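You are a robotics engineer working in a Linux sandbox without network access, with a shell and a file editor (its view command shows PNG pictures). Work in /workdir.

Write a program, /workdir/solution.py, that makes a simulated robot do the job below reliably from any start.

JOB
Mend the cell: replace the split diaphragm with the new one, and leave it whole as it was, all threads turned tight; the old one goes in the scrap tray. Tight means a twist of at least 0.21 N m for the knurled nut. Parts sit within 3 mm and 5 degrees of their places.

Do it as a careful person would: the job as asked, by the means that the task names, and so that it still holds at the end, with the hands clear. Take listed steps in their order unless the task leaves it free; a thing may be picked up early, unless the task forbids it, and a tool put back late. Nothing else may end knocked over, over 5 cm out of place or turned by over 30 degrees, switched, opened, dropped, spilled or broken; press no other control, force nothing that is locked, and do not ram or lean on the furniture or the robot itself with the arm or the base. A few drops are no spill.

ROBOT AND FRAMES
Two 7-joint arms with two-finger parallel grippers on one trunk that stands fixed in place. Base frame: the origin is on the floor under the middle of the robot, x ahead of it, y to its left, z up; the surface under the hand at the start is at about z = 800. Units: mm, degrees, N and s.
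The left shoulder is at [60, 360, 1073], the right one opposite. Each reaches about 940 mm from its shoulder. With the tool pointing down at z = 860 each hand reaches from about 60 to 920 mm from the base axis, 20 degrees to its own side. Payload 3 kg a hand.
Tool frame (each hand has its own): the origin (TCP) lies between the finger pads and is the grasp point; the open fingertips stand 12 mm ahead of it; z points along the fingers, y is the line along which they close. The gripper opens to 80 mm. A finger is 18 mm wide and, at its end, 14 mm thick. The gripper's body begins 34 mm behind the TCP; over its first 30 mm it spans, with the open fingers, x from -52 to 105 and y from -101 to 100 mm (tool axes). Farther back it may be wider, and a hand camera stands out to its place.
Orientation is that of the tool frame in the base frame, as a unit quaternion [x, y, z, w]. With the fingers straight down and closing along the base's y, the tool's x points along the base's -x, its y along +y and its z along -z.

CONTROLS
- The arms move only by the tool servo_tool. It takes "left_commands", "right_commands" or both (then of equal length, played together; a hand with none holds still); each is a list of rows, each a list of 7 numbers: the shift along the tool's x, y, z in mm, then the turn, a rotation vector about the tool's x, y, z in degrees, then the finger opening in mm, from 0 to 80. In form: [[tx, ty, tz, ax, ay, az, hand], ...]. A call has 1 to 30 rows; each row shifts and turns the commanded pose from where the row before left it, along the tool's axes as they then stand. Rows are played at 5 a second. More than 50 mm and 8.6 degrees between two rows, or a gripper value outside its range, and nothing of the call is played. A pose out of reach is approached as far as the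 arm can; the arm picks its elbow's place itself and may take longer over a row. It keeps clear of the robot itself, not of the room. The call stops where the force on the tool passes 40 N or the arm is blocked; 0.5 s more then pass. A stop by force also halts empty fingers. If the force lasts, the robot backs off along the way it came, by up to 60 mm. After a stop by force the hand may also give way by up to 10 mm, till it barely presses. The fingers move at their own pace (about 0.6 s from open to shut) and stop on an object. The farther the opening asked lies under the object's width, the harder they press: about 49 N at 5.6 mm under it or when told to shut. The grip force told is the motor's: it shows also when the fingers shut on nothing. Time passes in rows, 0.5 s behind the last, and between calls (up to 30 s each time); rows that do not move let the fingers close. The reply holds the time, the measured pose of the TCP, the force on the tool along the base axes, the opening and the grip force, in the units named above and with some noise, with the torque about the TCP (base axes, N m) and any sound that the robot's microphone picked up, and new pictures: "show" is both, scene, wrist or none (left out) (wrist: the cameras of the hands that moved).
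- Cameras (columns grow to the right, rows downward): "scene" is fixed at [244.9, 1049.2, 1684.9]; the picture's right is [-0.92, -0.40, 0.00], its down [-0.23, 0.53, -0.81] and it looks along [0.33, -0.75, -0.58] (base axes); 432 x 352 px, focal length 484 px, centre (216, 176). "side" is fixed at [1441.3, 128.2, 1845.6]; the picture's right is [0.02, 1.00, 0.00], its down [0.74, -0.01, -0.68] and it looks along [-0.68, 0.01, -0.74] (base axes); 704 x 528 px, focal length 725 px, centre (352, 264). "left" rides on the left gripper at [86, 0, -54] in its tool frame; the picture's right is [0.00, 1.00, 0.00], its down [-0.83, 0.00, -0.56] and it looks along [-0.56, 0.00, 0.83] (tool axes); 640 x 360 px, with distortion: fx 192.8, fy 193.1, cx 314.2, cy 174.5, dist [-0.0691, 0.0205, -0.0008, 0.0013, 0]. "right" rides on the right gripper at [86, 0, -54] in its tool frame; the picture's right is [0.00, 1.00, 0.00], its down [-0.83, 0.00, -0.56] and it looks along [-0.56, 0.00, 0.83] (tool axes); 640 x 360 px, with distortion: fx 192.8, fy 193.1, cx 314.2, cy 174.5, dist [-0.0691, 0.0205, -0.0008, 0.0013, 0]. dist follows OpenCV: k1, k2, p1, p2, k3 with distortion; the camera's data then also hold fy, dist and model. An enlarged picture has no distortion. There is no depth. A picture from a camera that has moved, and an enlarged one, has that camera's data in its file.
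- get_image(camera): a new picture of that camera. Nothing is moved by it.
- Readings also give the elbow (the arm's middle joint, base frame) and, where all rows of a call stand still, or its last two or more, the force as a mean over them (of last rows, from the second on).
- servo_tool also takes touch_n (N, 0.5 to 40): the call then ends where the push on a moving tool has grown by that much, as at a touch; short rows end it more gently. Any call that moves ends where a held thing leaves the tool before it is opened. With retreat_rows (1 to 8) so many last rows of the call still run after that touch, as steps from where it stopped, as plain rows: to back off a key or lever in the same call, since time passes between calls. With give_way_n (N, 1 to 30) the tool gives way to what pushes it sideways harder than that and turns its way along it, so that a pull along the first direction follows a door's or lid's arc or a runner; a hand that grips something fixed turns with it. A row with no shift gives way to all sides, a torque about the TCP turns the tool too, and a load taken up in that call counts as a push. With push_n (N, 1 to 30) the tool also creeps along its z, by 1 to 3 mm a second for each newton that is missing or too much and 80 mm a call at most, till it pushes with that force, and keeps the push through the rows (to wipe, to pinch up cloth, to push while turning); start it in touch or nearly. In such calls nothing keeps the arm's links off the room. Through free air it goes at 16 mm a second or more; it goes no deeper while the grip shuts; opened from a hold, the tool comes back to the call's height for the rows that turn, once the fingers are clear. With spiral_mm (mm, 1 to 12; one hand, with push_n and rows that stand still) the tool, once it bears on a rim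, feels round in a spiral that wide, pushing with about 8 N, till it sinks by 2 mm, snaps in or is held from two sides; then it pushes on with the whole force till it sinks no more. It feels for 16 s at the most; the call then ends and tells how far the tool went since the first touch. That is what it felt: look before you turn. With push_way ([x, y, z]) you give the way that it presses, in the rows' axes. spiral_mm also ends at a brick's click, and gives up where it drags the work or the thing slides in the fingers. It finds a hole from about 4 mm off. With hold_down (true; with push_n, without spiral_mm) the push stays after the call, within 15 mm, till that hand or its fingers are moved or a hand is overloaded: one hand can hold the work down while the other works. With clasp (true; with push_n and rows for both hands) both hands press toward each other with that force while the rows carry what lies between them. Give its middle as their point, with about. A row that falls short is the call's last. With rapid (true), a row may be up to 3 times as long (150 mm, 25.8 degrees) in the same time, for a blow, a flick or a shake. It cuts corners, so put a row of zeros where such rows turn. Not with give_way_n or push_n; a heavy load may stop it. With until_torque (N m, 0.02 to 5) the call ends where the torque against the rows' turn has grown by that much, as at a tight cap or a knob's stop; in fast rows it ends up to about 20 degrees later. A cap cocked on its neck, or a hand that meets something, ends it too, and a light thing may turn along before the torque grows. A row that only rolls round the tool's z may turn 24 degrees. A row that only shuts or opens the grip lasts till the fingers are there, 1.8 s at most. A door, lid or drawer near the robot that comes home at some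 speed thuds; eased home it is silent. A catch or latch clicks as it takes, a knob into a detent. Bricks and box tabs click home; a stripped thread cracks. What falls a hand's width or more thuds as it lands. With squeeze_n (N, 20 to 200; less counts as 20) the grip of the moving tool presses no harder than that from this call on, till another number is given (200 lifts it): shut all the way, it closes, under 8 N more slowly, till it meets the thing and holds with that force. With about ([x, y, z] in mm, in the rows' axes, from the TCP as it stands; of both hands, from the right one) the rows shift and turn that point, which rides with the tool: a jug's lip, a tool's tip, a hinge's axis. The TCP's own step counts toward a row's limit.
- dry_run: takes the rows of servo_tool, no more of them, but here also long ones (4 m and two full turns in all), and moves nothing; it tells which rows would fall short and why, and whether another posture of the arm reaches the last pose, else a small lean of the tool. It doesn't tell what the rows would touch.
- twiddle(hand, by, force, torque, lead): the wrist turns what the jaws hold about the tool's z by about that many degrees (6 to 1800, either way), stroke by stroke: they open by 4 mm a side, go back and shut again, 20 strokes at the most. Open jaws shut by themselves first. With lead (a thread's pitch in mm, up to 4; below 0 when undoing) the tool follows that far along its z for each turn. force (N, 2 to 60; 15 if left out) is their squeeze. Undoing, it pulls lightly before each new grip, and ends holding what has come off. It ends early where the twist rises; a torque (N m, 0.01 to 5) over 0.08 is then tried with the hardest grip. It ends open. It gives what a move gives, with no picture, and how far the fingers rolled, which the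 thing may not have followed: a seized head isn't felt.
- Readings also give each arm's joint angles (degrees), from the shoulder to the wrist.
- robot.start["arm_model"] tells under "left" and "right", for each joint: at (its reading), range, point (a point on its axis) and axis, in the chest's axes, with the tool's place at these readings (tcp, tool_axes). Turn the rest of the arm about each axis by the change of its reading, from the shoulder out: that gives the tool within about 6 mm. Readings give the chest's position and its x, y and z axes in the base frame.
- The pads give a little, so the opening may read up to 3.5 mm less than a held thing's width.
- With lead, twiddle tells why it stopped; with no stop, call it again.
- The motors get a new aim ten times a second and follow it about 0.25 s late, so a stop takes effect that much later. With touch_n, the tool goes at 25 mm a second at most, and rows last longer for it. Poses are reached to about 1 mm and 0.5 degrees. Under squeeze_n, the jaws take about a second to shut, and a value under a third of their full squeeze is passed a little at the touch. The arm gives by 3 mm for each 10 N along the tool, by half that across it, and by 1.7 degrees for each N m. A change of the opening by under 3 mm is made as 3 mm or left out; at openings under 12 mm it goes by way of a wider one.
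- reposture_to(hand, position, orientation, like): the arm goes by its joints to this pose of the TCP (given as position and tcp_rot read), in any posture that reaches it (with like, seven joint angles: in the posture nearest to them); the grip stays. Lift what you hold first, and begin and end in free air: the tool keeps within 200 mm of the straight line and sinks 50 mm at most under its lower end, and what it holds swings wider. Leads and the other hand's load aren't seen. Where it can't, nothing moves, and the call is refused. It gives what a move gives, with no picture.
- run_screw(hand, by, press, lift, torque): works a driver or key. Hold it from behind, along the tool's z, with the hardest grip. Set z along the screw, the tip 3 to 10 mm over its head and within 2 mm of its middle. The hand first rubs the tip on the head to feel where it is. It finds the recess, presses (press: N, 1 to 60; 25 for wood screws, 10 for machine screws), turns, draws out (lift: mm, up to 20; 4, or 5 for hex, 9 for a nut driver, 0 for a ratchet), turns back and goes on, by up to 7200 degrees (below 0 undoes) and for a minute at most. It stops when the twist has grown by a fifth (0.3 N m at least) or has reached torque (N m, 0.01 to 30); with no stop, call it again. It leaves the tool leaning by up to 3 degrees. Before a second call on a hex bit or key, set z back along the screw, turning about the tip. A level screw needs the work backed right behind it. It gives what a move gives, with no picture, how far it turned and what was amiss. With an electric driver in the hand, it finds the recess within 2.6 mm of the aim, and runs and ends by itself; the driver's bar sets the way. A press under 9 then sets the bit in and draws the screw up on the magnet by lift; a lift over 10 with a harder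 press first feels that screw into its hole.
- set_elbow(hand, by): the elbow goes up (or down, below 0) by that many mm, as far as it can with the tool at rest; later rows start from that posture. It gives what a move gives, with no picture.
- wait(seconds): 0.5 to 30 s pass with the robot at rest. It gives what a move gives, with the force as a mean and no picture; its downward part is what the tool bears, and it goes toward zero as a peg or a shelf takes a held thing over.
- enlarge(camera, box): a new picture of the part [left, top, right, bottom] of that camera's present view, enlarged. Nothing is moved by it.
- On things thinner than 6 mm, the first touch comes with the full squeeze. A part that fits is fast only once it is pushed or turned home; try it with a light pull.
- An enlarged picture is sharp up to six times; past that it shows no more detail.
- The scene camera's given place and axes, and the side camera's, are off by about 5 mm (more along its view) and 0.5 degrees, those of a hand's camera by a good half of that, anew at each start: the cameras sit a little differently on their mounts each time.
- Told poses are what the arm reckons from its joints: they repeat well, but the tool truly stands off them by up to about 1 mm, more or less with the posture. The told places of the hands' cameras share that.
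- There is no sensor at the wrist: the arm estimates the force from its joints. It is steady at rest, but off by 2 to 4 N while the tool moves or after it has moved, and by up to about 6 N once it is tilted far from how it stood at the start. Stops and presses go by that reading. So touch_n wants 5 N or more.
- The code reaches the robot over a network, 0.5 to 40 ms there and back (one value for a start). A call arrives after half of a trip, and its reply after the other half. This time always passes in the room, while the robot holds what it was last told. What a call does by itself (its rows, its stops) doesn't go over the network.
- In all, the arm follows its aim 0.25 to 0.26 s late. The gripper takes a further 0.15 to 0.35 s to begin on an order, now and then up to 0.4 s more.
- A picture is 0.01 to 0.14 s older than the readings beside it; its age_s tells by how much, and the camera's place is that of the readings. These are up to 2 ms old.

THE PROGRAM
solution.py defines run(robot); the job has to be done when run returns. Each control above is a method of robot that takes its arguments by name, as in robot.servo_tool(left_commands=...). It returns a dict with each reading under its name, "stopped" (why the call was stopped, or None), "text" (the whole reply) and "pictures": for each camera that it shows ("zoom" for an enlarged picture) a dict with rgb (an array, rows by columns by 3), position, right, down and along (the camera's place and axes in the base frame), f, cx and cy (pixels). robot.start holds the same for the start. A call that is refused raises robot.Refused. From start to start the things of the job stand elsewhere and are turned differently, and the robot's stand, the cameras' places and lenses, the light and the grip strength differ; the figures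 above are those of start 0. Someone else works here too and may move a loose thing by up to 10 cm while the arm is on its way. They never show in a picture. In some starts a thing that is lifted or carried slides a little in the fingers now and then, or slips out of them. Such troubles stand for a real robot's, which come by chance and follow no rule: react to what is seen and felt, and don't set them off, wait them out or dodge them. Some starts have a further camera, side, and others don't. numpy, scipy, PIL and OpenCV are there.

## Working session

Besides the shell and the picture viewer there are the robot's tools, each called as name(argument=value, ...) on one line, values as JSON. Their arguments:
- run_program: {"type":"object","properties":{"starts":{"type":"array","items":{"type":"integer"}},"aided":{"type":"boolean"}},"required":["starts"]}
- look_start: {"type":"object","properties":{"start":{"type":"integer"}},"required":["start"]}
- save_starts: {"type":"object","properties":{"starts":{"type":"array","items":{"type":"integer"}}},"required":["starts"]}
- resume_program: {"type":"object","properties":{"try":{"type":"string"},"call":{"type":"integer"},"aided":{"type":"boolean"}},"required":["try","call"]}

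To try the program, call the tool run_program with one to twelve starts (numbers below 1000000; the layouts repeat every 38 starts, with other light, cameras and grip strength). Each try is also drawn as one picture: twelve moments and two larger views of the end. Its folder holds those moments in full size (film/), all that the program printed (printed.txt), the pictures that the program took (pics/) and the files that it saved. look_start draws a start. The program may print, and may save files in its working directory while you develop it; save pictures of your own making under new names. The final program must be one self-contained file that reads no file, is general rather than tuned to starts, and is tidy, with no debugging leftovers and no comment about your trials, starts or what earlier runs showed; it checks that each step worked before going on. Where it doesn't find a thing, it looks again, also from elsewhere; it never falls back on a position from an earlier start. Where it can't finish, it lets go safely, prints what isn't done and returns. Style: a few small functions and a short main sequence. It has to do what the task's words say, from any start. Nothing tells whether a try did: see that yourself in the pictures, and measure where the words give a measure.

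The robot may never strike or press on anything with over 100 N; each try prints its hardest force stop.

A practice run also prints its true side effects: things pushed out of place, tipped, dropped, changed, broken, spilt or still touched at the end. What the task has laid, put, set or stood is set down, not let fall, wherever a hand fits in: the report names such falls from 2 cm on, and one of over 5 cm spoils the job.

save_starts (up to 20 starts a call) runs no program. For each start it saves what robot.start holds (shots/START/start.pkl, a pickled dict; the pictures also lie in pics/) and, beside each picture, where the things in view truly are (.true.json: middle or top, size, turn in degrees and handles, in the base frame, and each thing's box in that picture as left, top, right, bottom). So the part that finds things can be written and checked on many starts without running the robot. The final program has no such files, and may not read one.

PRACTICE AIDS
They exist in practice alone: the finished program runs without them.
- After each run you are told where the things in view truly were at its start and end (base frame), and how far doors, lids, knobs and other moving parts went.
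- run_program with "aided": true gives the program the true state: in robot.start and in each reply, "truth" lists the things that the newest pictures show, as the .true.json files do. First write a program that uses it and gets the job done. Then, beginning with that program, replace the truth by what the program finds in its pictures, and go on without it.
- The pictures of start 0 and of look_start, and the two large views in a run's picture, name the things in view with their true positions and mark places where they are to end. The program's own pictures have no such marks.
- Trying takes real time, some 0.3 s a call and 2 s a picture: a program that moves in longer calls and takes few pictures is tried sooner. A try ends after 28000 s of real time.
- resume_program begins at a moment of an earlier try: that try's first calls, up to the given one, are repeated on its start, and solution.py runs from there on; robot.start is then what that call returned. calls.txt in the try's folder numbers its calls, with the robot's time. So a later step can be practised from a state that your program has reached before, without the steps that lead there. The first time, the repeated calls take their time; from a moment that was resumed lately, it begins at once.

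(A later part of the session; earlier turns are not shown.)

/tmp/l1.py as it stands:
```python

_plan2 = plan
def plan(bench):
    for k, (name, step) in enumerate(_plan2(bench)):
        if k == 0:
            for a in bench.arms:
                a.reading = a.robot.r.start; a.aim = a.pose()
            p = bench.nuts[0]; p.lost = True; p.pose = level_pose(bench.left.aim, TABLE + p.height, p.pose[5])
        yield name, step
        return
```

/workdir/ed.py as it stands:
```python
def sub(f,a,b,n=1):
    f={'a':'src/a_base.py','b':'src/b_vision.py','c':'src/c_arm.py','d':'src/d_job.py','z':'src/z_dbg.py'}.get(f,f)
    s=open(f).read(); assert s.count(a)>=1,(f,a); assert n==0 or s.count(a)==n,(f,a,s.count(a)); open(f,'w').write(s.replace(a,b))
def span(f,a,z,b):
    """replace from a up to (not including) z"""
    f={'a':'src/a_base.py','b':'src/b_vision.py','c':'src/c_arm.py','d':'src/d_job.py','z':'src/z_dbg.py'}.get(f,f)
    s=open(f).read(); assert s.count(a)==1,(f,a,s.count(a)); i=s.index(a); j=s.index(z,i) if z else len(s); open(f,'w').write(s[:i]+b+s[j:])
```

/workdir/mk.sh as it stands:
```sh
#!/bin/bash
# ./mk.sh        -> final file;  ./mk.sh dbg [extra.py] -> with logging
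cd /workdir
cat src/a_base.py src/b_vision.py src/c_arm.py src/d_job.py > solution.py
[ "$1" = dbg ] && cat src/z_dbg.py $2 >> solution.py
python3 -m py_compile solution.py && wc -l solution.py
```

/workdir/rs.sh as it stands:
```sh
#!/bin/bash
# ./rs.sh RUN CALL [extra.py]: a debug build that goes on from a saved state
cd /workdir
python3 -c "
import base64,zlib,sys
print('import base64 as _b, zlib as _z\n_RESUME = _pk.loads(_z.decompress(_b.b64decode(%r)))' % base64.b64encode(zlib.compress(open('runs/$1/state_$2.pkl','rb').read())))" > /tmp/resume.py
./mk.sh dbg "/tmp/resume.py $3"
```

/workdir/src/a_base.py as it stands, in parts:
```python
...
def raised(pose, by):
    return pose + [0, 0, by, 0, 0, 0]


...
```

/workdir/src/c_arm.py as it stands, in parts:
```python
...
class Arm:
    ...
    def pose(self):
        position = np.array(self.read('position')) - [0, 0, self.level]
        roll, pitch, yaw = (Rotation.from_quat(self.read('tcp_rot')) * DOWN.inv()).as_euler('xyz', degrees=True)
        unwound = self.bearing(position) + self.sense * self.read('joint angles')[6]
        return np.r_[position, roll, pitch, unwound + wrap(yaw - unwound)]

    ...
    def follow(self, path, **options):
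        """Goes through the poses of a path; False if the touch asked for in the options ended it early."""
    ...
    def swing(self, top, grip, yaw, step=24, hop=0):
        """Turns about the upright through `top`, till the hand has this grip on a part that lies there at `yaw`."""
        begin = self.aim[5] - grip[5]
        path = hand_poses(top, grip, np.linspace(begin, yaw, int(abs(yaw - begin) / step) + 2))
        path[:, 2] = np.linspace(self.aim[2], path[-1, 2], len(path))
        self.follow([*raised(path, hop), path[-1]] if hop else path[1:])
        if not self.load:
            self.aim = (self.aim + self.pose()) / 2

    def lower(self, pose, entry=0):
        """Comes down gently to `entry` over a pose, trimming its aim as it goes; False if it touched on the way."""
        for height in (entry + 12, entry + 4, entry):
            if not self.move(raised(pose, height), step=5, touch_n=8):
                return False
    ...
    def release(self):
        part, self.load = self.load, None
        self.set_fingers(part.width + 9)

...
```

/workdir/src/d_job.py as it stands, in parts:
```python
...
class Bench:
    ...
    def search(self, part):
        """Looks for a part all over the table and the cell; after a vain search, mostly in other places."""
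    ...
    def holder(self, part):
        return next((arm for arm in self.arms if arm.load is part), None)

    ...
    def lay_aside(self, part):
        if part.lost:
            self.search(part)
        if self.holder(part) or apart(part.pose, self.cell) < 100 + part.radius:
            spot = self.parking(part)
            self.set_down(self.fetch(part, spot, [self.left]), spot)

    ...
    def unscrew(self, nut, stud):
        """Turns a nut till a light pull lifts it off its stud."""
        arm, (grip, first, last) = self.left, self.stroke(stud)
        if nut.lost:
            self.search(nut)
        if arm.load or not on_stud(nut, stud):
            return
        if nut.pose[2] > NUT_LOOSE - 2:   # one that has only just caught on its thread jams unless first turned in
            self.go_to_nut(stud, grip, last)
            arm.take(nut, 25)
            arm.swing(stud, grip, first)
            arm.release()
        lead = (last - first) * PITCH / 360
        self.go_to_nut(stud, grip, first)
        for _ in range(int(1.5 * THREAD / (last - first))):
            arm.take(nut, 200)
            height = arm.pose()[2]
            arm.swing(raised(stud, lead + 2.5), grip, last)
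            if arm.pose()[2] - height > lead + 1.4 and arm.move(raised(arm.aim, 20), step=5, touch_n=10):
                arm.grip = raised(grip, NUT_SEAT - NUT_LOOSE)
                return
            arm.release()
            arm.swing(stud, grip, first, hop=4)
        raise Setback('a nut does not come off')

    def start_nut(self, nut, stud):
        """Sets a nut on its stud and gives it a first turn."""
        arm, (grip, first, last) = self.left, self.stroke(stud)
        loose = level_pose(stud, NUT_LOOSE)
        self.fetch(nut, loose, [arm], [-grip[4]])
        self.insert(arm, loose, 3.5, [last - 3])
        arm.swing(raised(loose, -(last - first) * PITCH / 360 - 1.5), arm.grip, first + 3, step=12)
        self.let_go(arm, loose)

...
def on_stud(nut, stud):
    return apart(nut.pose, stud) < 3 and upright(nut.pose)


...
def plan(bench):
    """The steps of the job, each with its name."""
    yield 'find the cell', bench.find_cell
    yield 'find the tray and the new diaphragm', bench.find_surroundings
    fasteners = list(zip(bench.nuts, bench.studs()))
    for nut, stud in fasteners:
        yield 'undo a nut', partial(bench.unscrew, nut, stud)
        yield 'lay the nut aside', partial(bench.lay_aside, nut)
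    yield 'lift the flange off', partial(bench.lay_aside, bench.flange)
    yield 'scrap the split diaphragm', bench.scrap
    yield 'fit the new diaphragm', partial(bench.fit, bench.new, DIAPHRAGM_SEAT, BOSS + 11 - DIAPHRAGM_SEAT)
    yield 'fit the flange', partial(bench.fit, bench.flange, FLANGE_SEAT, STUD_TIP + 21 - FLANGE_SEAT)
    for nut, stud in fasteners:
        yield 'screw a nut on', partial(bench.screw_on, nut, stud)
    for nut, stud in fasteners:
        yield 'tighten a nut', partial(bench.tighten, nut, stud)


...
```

```bash
cd /workdir && sed -n 1,45p runs/060_start5707/log.txt | sed -e "s/'//g" -e "s/, /,/g" | cut -c1-190; ls runs/036_start24/state_* runs/047_start2311/state_*; grep -n "SETBACK\|=====" runs/036_start24/log.txt runs/047_start2311/log.txt | head -40; grep -B1 "SETBACK" runs/036_start24/log.txt runs/047_start2311/log.txt | cut -c1-120
```

```text
   0.0 ===== undo a nut call 37
 156.3   #38 l 1 {} p [836.6,299.6,916.3] F [-0.5,-1.4,-2.6] T [0.12,0.0,0.06] o 79.6 0.0 j [13,55,-15,58,13,68,85]  
 157.1   #39 r 1 {} p [376.4,-502.9,1127.0] F [-0.3,-2.5,-0.1] T [0.17,-0.07,-0.05] o 79.9 0.0 j [-6,-40,-15,146,-10,73,-15]  
 158.8   #40 r 6 {} p [380.0,-504.4,1129.8] F [-1.8,-1.3,-2.2] T [0.09,-0.07,0.02] o 79.9 0.0 j [-6,-39,-15,145,-10,73,-15]  
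 163.2   #41 l 19 {rapid: True} p [736.0,298.9,1100.2] F [2.4,-1.0,-2.2] T [0.17,0.41,0.23] o 79.6 0.0 j [9,23,-5,83,2,74,4]  
 163.2 TRUTH []
 163.2 LIKELY #42 nut [array([849.93,298.99,865.  ]),array([888.93,298.99,810.  ]),array([786.93,201.49,810.  ])]
 166.8   #43 l 12 {rapid: True} p [842.2,299.8,994.6] F [-0.7,-0.8,-2.3] T [0.15,0.06,0.02] o 79.6 0.1 j [9,54,-9,48,7,79,42]  
 169.4   #45 l 10 {rapid: True} p [841.9,300.1,995.4] F [0.7,-2.3,-3.6] T [0.21,0.18,0.0] o 79.6 0.1 j [3,54,4,47,-3,80,-44]  
 169.4 SIGHT #46 nut 2 near [849.93 298.99 871.  ] -> OK mid [835.98 299.28 883.73] tilt [  0. -82.] yaw 0 q90% e14 rival 26 6.8 []
 182.9   #47 l 14 {rapid: True} p [836.4,300.0,927.9] F [0.8,-0.1,-2.3] T [-0.11,0.17,0.1] o 79.6 0.0 j [12,54,-14,57,12,70,85]  
 184.8   #48 l 1 {} p [836.3,300.0,927.9] F [1.1,0.0,-1.9] T [-0.13,0.17,0.12] o 36.7 0.1 j [12,54,-14,57,12,70,85]  
 186.5   #49 l 6 {touch_n: 8} p [836.3,300.1,905.1] F [-0.4,-0.9,-1.0] T [0.22,0.05,0.19] o 36.7 0.1 j [12,56,-14,58,12,68,85]  
 187.6   #50 l 3 {touch_n: 8} p [836.5,300.0,897.2] F [1.2,-1.1,0.5] T [0.16,0.23,0.11] o 36.7 0.2 j [12,56,-14,58,12,67,85]  
 188.5   #51 l 2 {touch_n: 8} p [835.4,299.1,892.8] F [1.7,0.0,-2.0] T [-0.03,0.19,0.02] o 36.7 0.1 j [13,56,-14,59,12,66,85]  
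 189.9   #52 l 1 {squeeze_n: 25} p [836.1,299.3,892.9] F [6.3,-0.6,-2.0] T [-0.08,0.22,0.07] o 27.0 24.0 j [13,56,-14,59,12,66,85]  
 192.8   #53 l 12 {} p [836.4,299.3,892.0] F [6.0,-0.1,-1.1] T [-0.06,0.19,0.01] o 26.6 21.5 j [-12,59,29,59,-26,68,-176]  
 194.3   #54 l 1 {} p [836.5,299.3,892.1] F [0.9,0.4,-0.6] T [-0.09,0.21,0.06] o 36.4 0.1 j [-11,59,28,59,-26,68,-176]  
 195.4   #55 set_elbow l p [836.2,299.0,892.7] F [1.0,0.1,-0.5] T [0.0,0.14,0.11] j [-6,57,18,59,-17,67,-180]
 197.1   #56 l 6 {} p [834.9,299.8,928.4] F [0.2,-0.4,-2.2] T [-0.03,0.25,0.06] o 36.4 0.1 j [-6,54,19,58,-16,70,-180]  
 197.9   #57 l 1 {} p [834.9,299.8,928.4] F [0.2,-0.4,-2.1] T [-0.04,0.23,0.06] o 36.4 0.0 j [-6,54,19,58,-16,70,-180]  
 199.6   #58 l 6 {touch_n: 8} p [834.7,299.9,905.3] F [1.5,-1.3,-0.4] T [0.22,0.2,0.02] o 36.4 0.0 j [-6,56,19,59,-17,68,-180]  
 200.7   #59 l 3 {touch_n: 8} p [836.4,299.8,897.1] F [2.0,-1.1,0.1] T [0.0,0.44,0.15] o 36.4 0.1 j [-6,57,19,58,-17,67,-180]  
 201.7   #60 l 2 {touch_n: 8} p [836.5,299.7,892.9] F [1.6,0.2,-2.4] T [0.03,0.33,0.07] o 36.4 0.0 j [-6,57,19,58,-17,67,-180]  
 202.8   #61 l 1 {squeeze_n: 200} p [836.5,299.3,892.9] F [1.4,-0.1,-2.4] T [0.01,0.35,0.08] o 26.3 40.8 j [-6,57,19,58,-17,67,-180]  
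 205.9   #62 l 12 {} p [836.1,299.9,897.2] F [0.6,-0.9,-1.6] T [0.17,0.07,-0.04] o 26.3 40.3 j [17,57,-22,59,20,67,82]  
 207.6   #63 l 6 {touch_n: 10} p [836.3,300.0,916.8] F [1.0,-1.0,-3.9] T [0.05,0.19,0.05] o 26.3 40.1 j [17,56,-22,58,20,69,82]  
 208.9   #64 set_elbow l p [836.4,299.8,916.3] F [0.9,0.1,-2.6] T [-0.16,0.14,0.1] j [13,55,-14,58,13,68,85]
 215.3   #65 l 29 {} p [499.5,0.0,853.8] F [0.8,-0.5,-0.6] T [-0.06,0.19,0.04] o 26.3 40.4 j [27,23,12,123,-8,35,6]  
 215.3 SIGHT #66 nut 1 near [500.   0. 855.] -> OK mid [500.16  -0.27 843.58] tilt [  0. 171.] yaw -39 q82% e9  []
 217.4   #67 l 7 {touch_n: 6} p [499.1,0.3,828.2] F [0.2,0.4,-2.9] T [-0.1,0.22,0.13] o 26.3 40.8 j [28,26,11,123,-9,32,6]  
 219.3   #68 l 8 {touch_n: 6} p [499.4,0.4,820.6] F [1.0,-1.7,-1.1] T [0.14,0.34,0.07] o 26.3 41.0 j [28,27,11,123,-10,31,7] stopped in row 7 (left hand): the force on the tool changed by as
 220.4   #69 l 1 {} p [499.4,0.4,820.6] F [1.1,-1.8,-1.0] T [0.14,0.36,0.08] o 36.4 0.1 j [28,27,11,123,-10,31,7]  
 221.9   #70 l 5 {} p [499.1,0.3,880.0] F [1.0,-2.0,-3.5] T [0.26,0.25,-0.01] o 36.4 0.1 j [27,20,13,123,-7,38,5]  
 221.9 SIGHT #71 nut 1 near [500.   0. 820.] -> OK mid [499.58  -0.31 810.34] tilt [ 0. 86.] yaw -39 q91% e10  []
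 227.4   #72 l 24 {} p [380.3,503.3,1131.1] F [0.1,-0.4,-1.1] T [0.07,0.0,-0.06] o 36.4 0.0 j [-3,-40,-17,145,-12,74,-14]  
runs/036_start24/state_118.pkl
runs/036_start24/state_126.pkl
runs/036_start24/state_17.pkl
runs/036_start24/state_282.pkl
runs/036_start24/state_290.pkl
runs/036_start24/state_305.pkl
runs/036_start24/state_354.pkl
runs/036_start24/state_377.pkl
runs/036_start24/state_38.pkl
runs/036_start24/state_394.pkl
runs/036_start24/state_446.pkl
runs/036_start24/state_524.pkl
runs/036_start24/state_577.pkl
runs/036_start24/state_609.pkl
runs/036_start24/state_638.pkl
runs/036_start24/state_688.pkl
runs/036_start24/state_75.pkl
runs/036_start24/state_82.pkl
runs/047_start2311/state_156.pkl
runs/047_start2311/state_164.pkl
runs/047_start2311/state_18.pkl
runs/047_start2311/state_200.pkl
runs/047_start2311/state_207.pkl
runs/047_start2311/state_222.pkl
runs/047_start2311/state_242.pkl
runs/047_start2311/state_267.pkl
runs/047_start2311/state_284.pkl
runs/047_start2311/state_336.pkl
runs/047_start2311/state_38.pkl
runs/047_start2311/state_411.pkl
runs/047_start2311/state_469.pkl
runs/047_start2311/state_510.pkl
runs/047_start2311/state_545.pkl
runs/047_start2311/state_571.pkl
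runs/047_start2311/state_75.pkl
runs/047_start2311/state_82.pkl
runs/036_start24/log.txt:1:   0.0 ===== find the cell call None
runs/036_start24/log.txt:17:  30.9 ===== find the tray and the new diaphragm call 17
runs/036_start24/log.txt:36:  69.4 ===== undo a nut call 38
runs/036_start24/log.txt:74: 158.3 ===== lay the nut aside call 75
runs/036_start24/log.txt:82: 169.2 ===== undo a nut call 82
runs/036_start24/log.txt:119: 251.1 ===== lay the nut aside call 118
runs/036_start24/log.txt:128: 262.5 ===== undo a nut call 126
runs/036_start24/log.txt:168: 341.1 SETBACK the nut slipped out of the fingers
runs/036_start24/log.txt:218: 437.9 SETBACK the nut slipped out of the fingers
runs/036_start24/log.txt:244: 487.0 SETBACK the nut slipped out of the fingers
runs/036_start24/log.txt:291: 581.0 ===== lay the nut aside call 282
runs/036_start24/log.txt:300: 592.5 ===== lift the flange off call 290
runs/036_start24/log.txt:316: 616.2 ===== scrap the split diaphragm call 305
runs/036_start24/log.txt:346: 681.3 SETBACK the split diaphragm does not come free
runs/036_start24/log.txt:364: 711.9 ===== fit the new diaphragm call 354
runs/036_start24/log.txt:389: 750.6 ===== fit the flange call 377
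runs/036_start24/log.txt:407: 776.4 ===== screw a nut on call 394
runs/036_start24/log.txt:460: 875.2 ===== screw a nut on call 446
runs/036_start24/log.txt:475: 895.5 SETBACK the nut slipped out of the fingers
runs/036_start24/log.txt:541:1026.2 ===== screw a nut on call 524
runs/036_start24/log.txt:595:1128.0 ===== tighten a nut call 577
runs/036_start24/log.txt:628:1158.7 ===== tighten a nut call 609
runs/036_start24/log.txt:658:1184.7 ===== tighten a nut call 638
runs/047_start2311/log.txt:1:   0.0 ===== find the cell call None
runs/047_start2311/log.txt:18:  29.7 ===== find the tray and the new diaphragm call 18
runs/047_start2311/log.txt:36:  66.1 ===== undo a nut call 38
runs/047_start2311/log.txt:74: 151.7 ===== lay the nut aside call 75
runs/047_start2311/log.txt:82: 163.8 ===== undo a nut call 82
runs/047_start2311/log.txt:122: 241.5 SETBACK the nut slipped out of the fingers
runs/047_start2311/log.txt:159: 316.5 ===== lay the nut aside call 156
runs/047_start2311/log.txt:168: 328.6 ===== undo a nut call 164
runs/047_start2311/log.txt:205: 404.9 ===== lay the nut aside call 200
runs/047_start2311/log.txt:213: 415.6 ===== lift the flange off call 207
runs/047_start2311/log.txt:229: 439.4 ===== scrap the split diaphragm call 222
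runs/047_start2311/log.txt:248: 476.4 ===== fit the new diaphragm call 242
runs/047_start2311/log.txt:275: 517.9 ===== fit the flange call 267
runs/047_start2311/log.txt:293: 545.3 ===== screw a nut on call 284
runs/047_start2311/log.txt:346: 646.3 ===== screw a nut on call 336
runs/047_start2311/log.txt:358: 661.4 SETBACK the nut slipped out of the fingers
runs/047_start2311/log.txt:424: 792.3 ===== screw a nut on call 411
runs/036_start24/log.txt- 341.1   #164 l 1 {} p [758.3, 186.2, 916.6] F [-0.7, 0.4, -0.7] T [0.05, -0.1, -0.37] o 18.2 0
runs/036_start24/log.txt: 341.1 SETBACK the nut slipped out of the fingers
--
runs/036_start24/log.txt- 437.9   #212 l 1 {} p [758.1, 185.8, 929.2] F [0.4, 0.2, 0.8] T [0.0, 0.03, -0.29] o 18.2 0.0 
runs/036_start24/log.txt: 437.9 SETBACK the nut slipped out of the fingers
--
runs/036_start24/log.txt- 487.0   #236 l 1 {} p [759.0, 185.8, 908.0] F [0.1, 0.4, 2.1] T [-0.1, 0.1, -0.3] o 18.2 0.0 j
runs/036_start24/log.txt: 487.0 SETBACK the nut slipped out of the fingers
--
runs/036_start24/log.txt- 681.3   #335 r 1 {} p [501.2, -1.4, 814.9] F [0.5, -0.5, 1.8] T [0.03, 0.11, 0.12] o 62.5 0.0 
runs/036_start24/log.txt: 681.3 SETBACK the split diaphragm does not come free
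--
runs/036_start24/log.txt- 895.5   #459 l 1 {} p [729.8, 341.5, 944.5] F [-0.4, 0.7, 0.7] T [-0.1, 0.02, -0.31] o 18.9 0.
runs/036_start24/log.txt: 895.5 SETBACK the nut slipped out of the fingers
--
runs/047_start2311/log.txt- 241.5   #120 l 1 {} p [603.6, 28.2, 915.9] F [1.0, 0.7, 0.9] T [-0.21, -0.09, 0.11] o 18.4 0
runs/047_start2311/log.txt: 241.5 SETBACK the nut slipped out of the fingers
--
runs/047_start2311/log.txt- 661.4   #346 l 1 {} p [616.5, 130.5, 870.0] F [0.4, -1.0, 0.5] T [0.16, -0.04, 0.0] o 18.2 0
runs/047_start2311/log.txt: 661.4 SETBACK the nut slipped out of the fingers
```

```bash
cd /workdir && cat > /tmp/e.py <<'EOF'
from ed import *
sub('d', '''        if nut.lost:
            self.search(nut)
        if arm.load or not on_stud(nut, stud):
            return
        if nut.pose[2]''', '''        if nut.pose[2]''')
sub('d', '''    def start_nut(self, nut, stud):''', '''    def take_off(self, nut, stud):
        """Unscrews a nut and lays it aside."""
        if nut.lost:
            self.search(nut)
        if on_stud(nut, stud) and not self.holder(nut):
            self.unscrew(nut, stud)
        self.lay_aside(nut)

    def start_nut(self, nut, stud):''')
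sub('d', '''        yield 'undo a nut', partial(bench.unscrew, nut, stud)
        yield 'lay the nut aside', partial(bench.lay_aside, nut)
''', '''        yield 'take a nut off', partial(bench.take_off, nut, stud)
''')
EOF
PYTHONPATH=. python3 /tmp/e.py && sed -e 's/bench.nuts\[0\]/bench.nuts[2]/' /tmp/l1.py > /tmp/l4.py && echo "_RESUME['index'] = 3" >> /tmp/l4.py && ./rs.sh 036_start24 126 /tmp/l4.py; sed -n '/def unscrew/,/def start_nut/p' src/d_job.py
```

```text
1455 solution.py
    def unscrew(self, nut, stud):
        """Turns a nut till a light pull lifts it off its stud."""
        arm, (grip, first, last) = self.left, self.stroke(stud)
        if nut.pose[2] > NUT_LOOSE - 2:   # one that has only just caught on its thread jams unless first turned in
            self.go_to_nut(stud, grip, last)
            arm.take(nut, 25)
            arm.swing(stud, grip, first)
            arm.release()
        lead = (last - first) * PITCH / 360
        self.go_to_nut(stud, grip, first)
        for _ in range(int(1.5 * THREAD / (last - first))):
            arm.take(nut, 200)
            height = arm.pose()[2]
            arm.swing(raised(stud, lead + 2.5), grip, last)
            if arm.pose()[2] - height > lead + 1.4 and arm.move(raised(arm.aim, 20), step=5, touch_n=10):
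                arm.grip = raised(grip, NUT_SEAT - NUT_LOOSE)
                return
            arm.release()
            arm.swing(stud, grip, first, hop=4)
        raise Setback('a nut does not come off')

    def take_off(self, nut, stud):
        """Unscrews a nut and lays it aside."""
        if nut.lost:
            self.search(nut)
        if on_stud(nut, stud) and not self.holder(nut):
            self.unscrew(nut, stud)
        self.lay_aside(nut)

    def start_nut(self, nut, stud):
```

resume_program(try="036_start24", call=164)

```text
start 24: the program ran to its end; ended at 410 s after 35 calls; force stops 0; side effects: none; picture: runs/061_start24/film.png
truly, at the start (base frame, mm): new diaphragm middle [685.0, 56.0, 805.0], turned -45.0 degrees; clamp flange middle [796.0, 234.0, 869.0], turned -87.0 degrees; knurled nut middle [836.0, 236.0, 876.0], turned -87.0 degrees; knurled nut middle [758.0, 186.0, 876.0], turned -87.0 degrees; knurled nut middle [753.0, 279.0, 876.0], turned -87.0 degrees; split diaphragm middle [782.0, 234.0, 852.0], turned -87.0 degrees; scrap tray top [779.0, -97.0, 803.0], turned -87.0 degrees
truly, at the end (base frame, mm): new diaphragm middle [685.0, 56.0, 805.0], turned -45.0 degrees; clamp flange middle [796.0, 234.0, 869.0], turned -87.0 degrees; knurled nut middle [691.0, 373.0, 810.0], turned -129.0 degrees; knurled nut middle [622.0, 384.0, 810.0], turned -106.0 degrees; knurled nut middle [693.0, 444.0, 810.0], turned -110.0 degrees; split diaphragm middle [782.0, 234.0, 852.0], turned -87.0 degrees; scrap tray top [779.0, -97.0, 803.0], turned -87.0 degrees
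The cell is mended.
```

```bash
cd /workdir && cat runs/*/printed.txt | grep "^A try" | sed 's/[0-9.]\+/N/g' | sort | uniq -c | sort -rn | head -70; grep -l "stopped on its way\|fell short" runs/*/printed.txt
```

```text
     90 A try to screw a nut on failed: the nut slipped out of the fingersN
     90 A try to lay the nut aside failed: the nut slipped out of the fingersN
     59 A try to scrap the split diaphragm failed: the split diaphragm slipped out of the fingersN
     56 A try to fit the new diaphragm failed: the new diaphragm slipped out of the fingersN
     52 A try to lift the flange off failed: the flange slipped out of the fingersN
     30 A try to fit the flange failed: the flange slipped out of the fingersN
     29 A try to tighten a nut failed: a nut does not come tightN
     20 A try to get it failed: the right arm fell shortN
     18 A try to screw a nut on failed: no hand gets at the tumbled nutN
     17 A try to lift the flange off failed: the flange is nowhere to be seenN
     15 A try to undo a nut failed: the nut slipped out of the fingersN
     15 A try to fit the new diaphragm failed: the new diaphragm is not where it was expectedN
     13 A try to screw a nut on failed: the nut is not where it was expectedN
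     12 A try to lay the nut aside failed: the nut is nowhere to be seenN
     11 A try to scrap the split diaphragm failed: the split diaphragm is nowhere to be seenN
     11 A try to fit the new diaphragm failed: the new diaphragm does not go homeN
     11 A try to fit the new diaphragm failed: the new diaphragm does not come freeN
     11 A try to fit the flange failed: the flange cannot be brought to its place in this gripN
     10 A try to find the cell failed: the nuts do not show clearlyN
      9 A try to screw a nut on failed: the nut is nowhere to be seenN
      9 A try to fit the new diaphragm failed: no hand gets at the tumbled new diaphragmN
      8 A try to get it failed: the nut is nowhere to be seenN
      8 A try to fit the new diaphragm failed: the new diaphragm has movedN
      7 A try to take the hands away failed: the right arm fell shortN
      7 A try to take the hands away failed: it found no way there; nothing movedN
      7 A try to scrap the split diaphragm failed: no hand gets at the tumbled split diaphragmN
      7 A try to get it failed: the flange is nowhere to be seenN
      7 A try to get it failed: something is in the way of the nutN
      7 A try to A N failed: the new diaphragm does not go homeN
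      6 A try to screw a nut on failed: the fingers missed the nutN
      6 A try to screw a nut on failed: no hand gets at the nutN
      6 A try to scrap the split diaphragm failed: it found no way there; nothing movedN
      6 A try to get it failed: the right arm was stopped on its wayN
      6 A try to fit the new diaphragm failed: the right arm fell shortN
      6 A try to fit the new diaphragm failed: the fingers missed the new diaphragmN
      6 A try to fit the flange failed: the flange has movedN
      5 A try to scrap the split diaphragm failed: there is no room to draw the split diaphragm outN
      5 A try to scrap the split diaphragm failed: the split diaphragm does not come freeN
      5 A try to fit the new diaphragm failed: the new diaphragm does not sit rightN
      5 A try to fit the flange failed: the flange is not where it was expectedN
      4 A try to fit the flange failed: the fingers missed the flangeN
      4 A try to AN N failed: the new diaphragm slipped out of the fingersN
      4 A try to AN N failed: the new diaphragm does not go homeN
      3 A try to scrap the split diaphragm failed: the split diaphragm is not where it was expectedN
      3 A try to scrap the split diaphragm failed: something is in the way of the split diaphragmN
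      3 A try to lift the flange off failed: the left arm fell shortN
      3 A try to fit the new diaphragm failed: the new diaphragm sat badly in the fingersN
      3 A try to fit the new diaphragm failed: something is in the way of the new diaphragmN
      2 A try to screw a nut on failed: something is in the way of the nutN
      2 A try to screw a nut on failed: no grip on the nut suits its placeN
      2 A try to scrap the split diaphragm failed: the split diaphragm has movedN
      1 A try to undo a nut failed: a nut does not come offN
      1 A try to screw a nut on failed: the nut does not go homeN
      1 A try to scrap the split diaphragm failed: the right arm was stopped on its wayN
      1 A try to scrap the split diaphragm failed: the fingers missed the split diaphragmN
      1 A try to lift the flange off failed: the flange is not where it was expectedN
      1 A try to lift the flange off failed: something is in the way of the flangeN
      1 A try to lay the nut aside failed: something lies where the nut was to goN
      1 A try to get it failed: the nut slipped out of the fingersN
      1 A try to get it failed: the nut is not where it was expectedN
      1 A try to get it failed: the left arm was stopped on its wayN
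      1 A try to get it failed: the flange has movedN
      1 A try to back failed: the new diaphragm slipped out of the fingersN
      1 A try to CN N failed: the new diaphragm sat badly in the fingersN
      1 A try to CN N failed: the new diaphragm does not sit rightN
      1 A try to CN N failed: the new diaphragm does not come freeN
      1 A try to C N failed: the new diaphragm slipped out of the fingersN
      1 A try to C N failed: the new diaphragm does not come freeN
      1 A try to B N failed: the new diaphragm slipped out of the fingersN
      1 A try to B N failed: the new diaphragm does not come freeN
runs/014_start0/printed.txt
runs/019_start13/printed.txt
runs/019_start23/printed.txt
runs/019_start5/printed.txt
runs/022_start0/printed.txt
runs/022_start13/printed.txt
runs/022_start23/printed.txt
runs/022_start25/printed.txt
runs/022_start8/printed.txt
runs/026_start400/printed.txt
runs/039_start1909/printed.txt
runs/039_start1933/printed.txt
```

```bash
cd /workdir && grep -c "flange is nowhere" runs/*/printed.txt | grep -v ":0"; echo; for r in $(ls runs | cut -d_ -f1 | sort -u); do n=$(ls -d runs/${r}_* | wc -l); [ $n -ge 6 ] && echo "$r tries $n notdone $(cat runs/${r}_*/printed.txt | grep -c '^Not done') slips nut $(cat runs/${r}_*/printed.txt | grep -c 'nut slipped') flange $(cat runs/${r}_*/printed.txt | grep -c 'flange slipped') old $(cat runs/${r}_*/printed.txt | grep -c 'split diaphragm slipped') new $(cat runs/${r}_*/printed.txt | grep -c 'new diaphragm slipped')"; done; cat exp_slip.py
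```

```text
runs/022_start7/printed.txt:7
runs/023_start30/printed.txt:2
runs/028_start400/printed.txt:7
runs/036_start7/printed.txt:8

009 tries 12 notdone 0 slips nut 0 flange 0 old 0 new 0
016 tries 6 notdone 6 slips nut 1 flange 0 old 0 new 1
018 tries 12 notdone 5 slips nut 5 flange 1 old 1 new 5
020 tries 12 notdone 0 slips nut 1 flange 0 old 0 new 0
022 tries 8 notdone 7 slips nut 1 flange 0 old 0 new 0
023 tries 12 notdone 6 slips nut 26 flange 11 old 6 new 6
026 tries 12 notdone 0 slips nut 7 flange 2 old 1 new 0
027 tries 9 notdone 0 slips nut 2 flange 0 old 0 new 4
034 tries 12 notdone 0 slips nut 4 flange 2 old 0 new 0
035 tries 12 notdone 4 slips nut 24 flange 13 old 16 new 8
036 tries 12 notdone 4 slips nut 27 flange 14 old 11 new 11
037 tries 12 notdone 0 slips nut 1 flange 2 old 0 new 0
039 tries 12 notdone 3 slips nut 28 flange 9 old 9 new 15
042 tries 12 notdone 0 slips nut 5 flange 0 old 0 new 0
047 tries 12 notdone 1 slips nut 31 flange 10 old 6 new 9
054 tries 12 notdone 2 slips nut 30 flange 17 old 10 new 3
056 tries 12 notdone 0 slips nut 5 flange 2 old 0 new 0
057 tries 12 notdone 0 slips nut 1 flange 0 old 0 new 0

# experiment: let go of things on purpose on the way, to practise the recovery
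_play = Arm.play
def _play2(s, rows, **o):
    rows = np.array(rows, float); rng = _S.setdefault('rng', np.random.default_rng(int(s.grey.sum() * 77 + s.aim[0] * 1000)))
    way = np.cumsum(np.linalg.norm(rows[:, :3], axis=1)); at = rng.exponential(650)
    if s.load and way[-1] > 18 and at < way[-1] and o.get('touch_n') in (None, 10, 20) and _S.get('slips', 0) < 6:
        _S['slips'] = _S.get('slips', 0) + 1
        k = int(np.searchsorted(way, at)); rows = rows[:k + 1]; rows[max(0, k - 1):, 6] = s.load.width + 6
        _play(s, np.vstack([rows, [0, 0, 0, 0, 0, 0, s.load.width + 6]])[:30], **o)
        _log('DROP', s.load.name, 'at', s.pose()[:3] - np.r_[_S['bench'].cell[:2], 0])
        _play(s, [[0, 0, -12, 0, 0, 0, s.load.width + 6]]); _play(s, [[0, 0, 0, 0, 0, 0, s.gap]]); s.reading['stopped'] = 'let go on purpose'
    else: _play(s, rows, **o)
Arm.play = _play2
```

```bash
cd /workdir && cat > /tmp/e.py <<'EOF'
from ed import *
sub('c', '''        self.follow([*raised(path, hop), path[-1]] if hop else path[1:])
        if not self.load:
''', '''        try:
            self.follow([*raised(path, hop), path[-1]] if hop else path[1:])
        except Setback:   # what it turns sits on a thread, and must not be carried off
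            if self.load:
                self.release()
            raise
        if not self.load:
''')
EOF
PYTHONPATH=. python3 /tmp/e.py && ./mk.sh dbg exp_slip.py
```

```text
1461 solution.py
```

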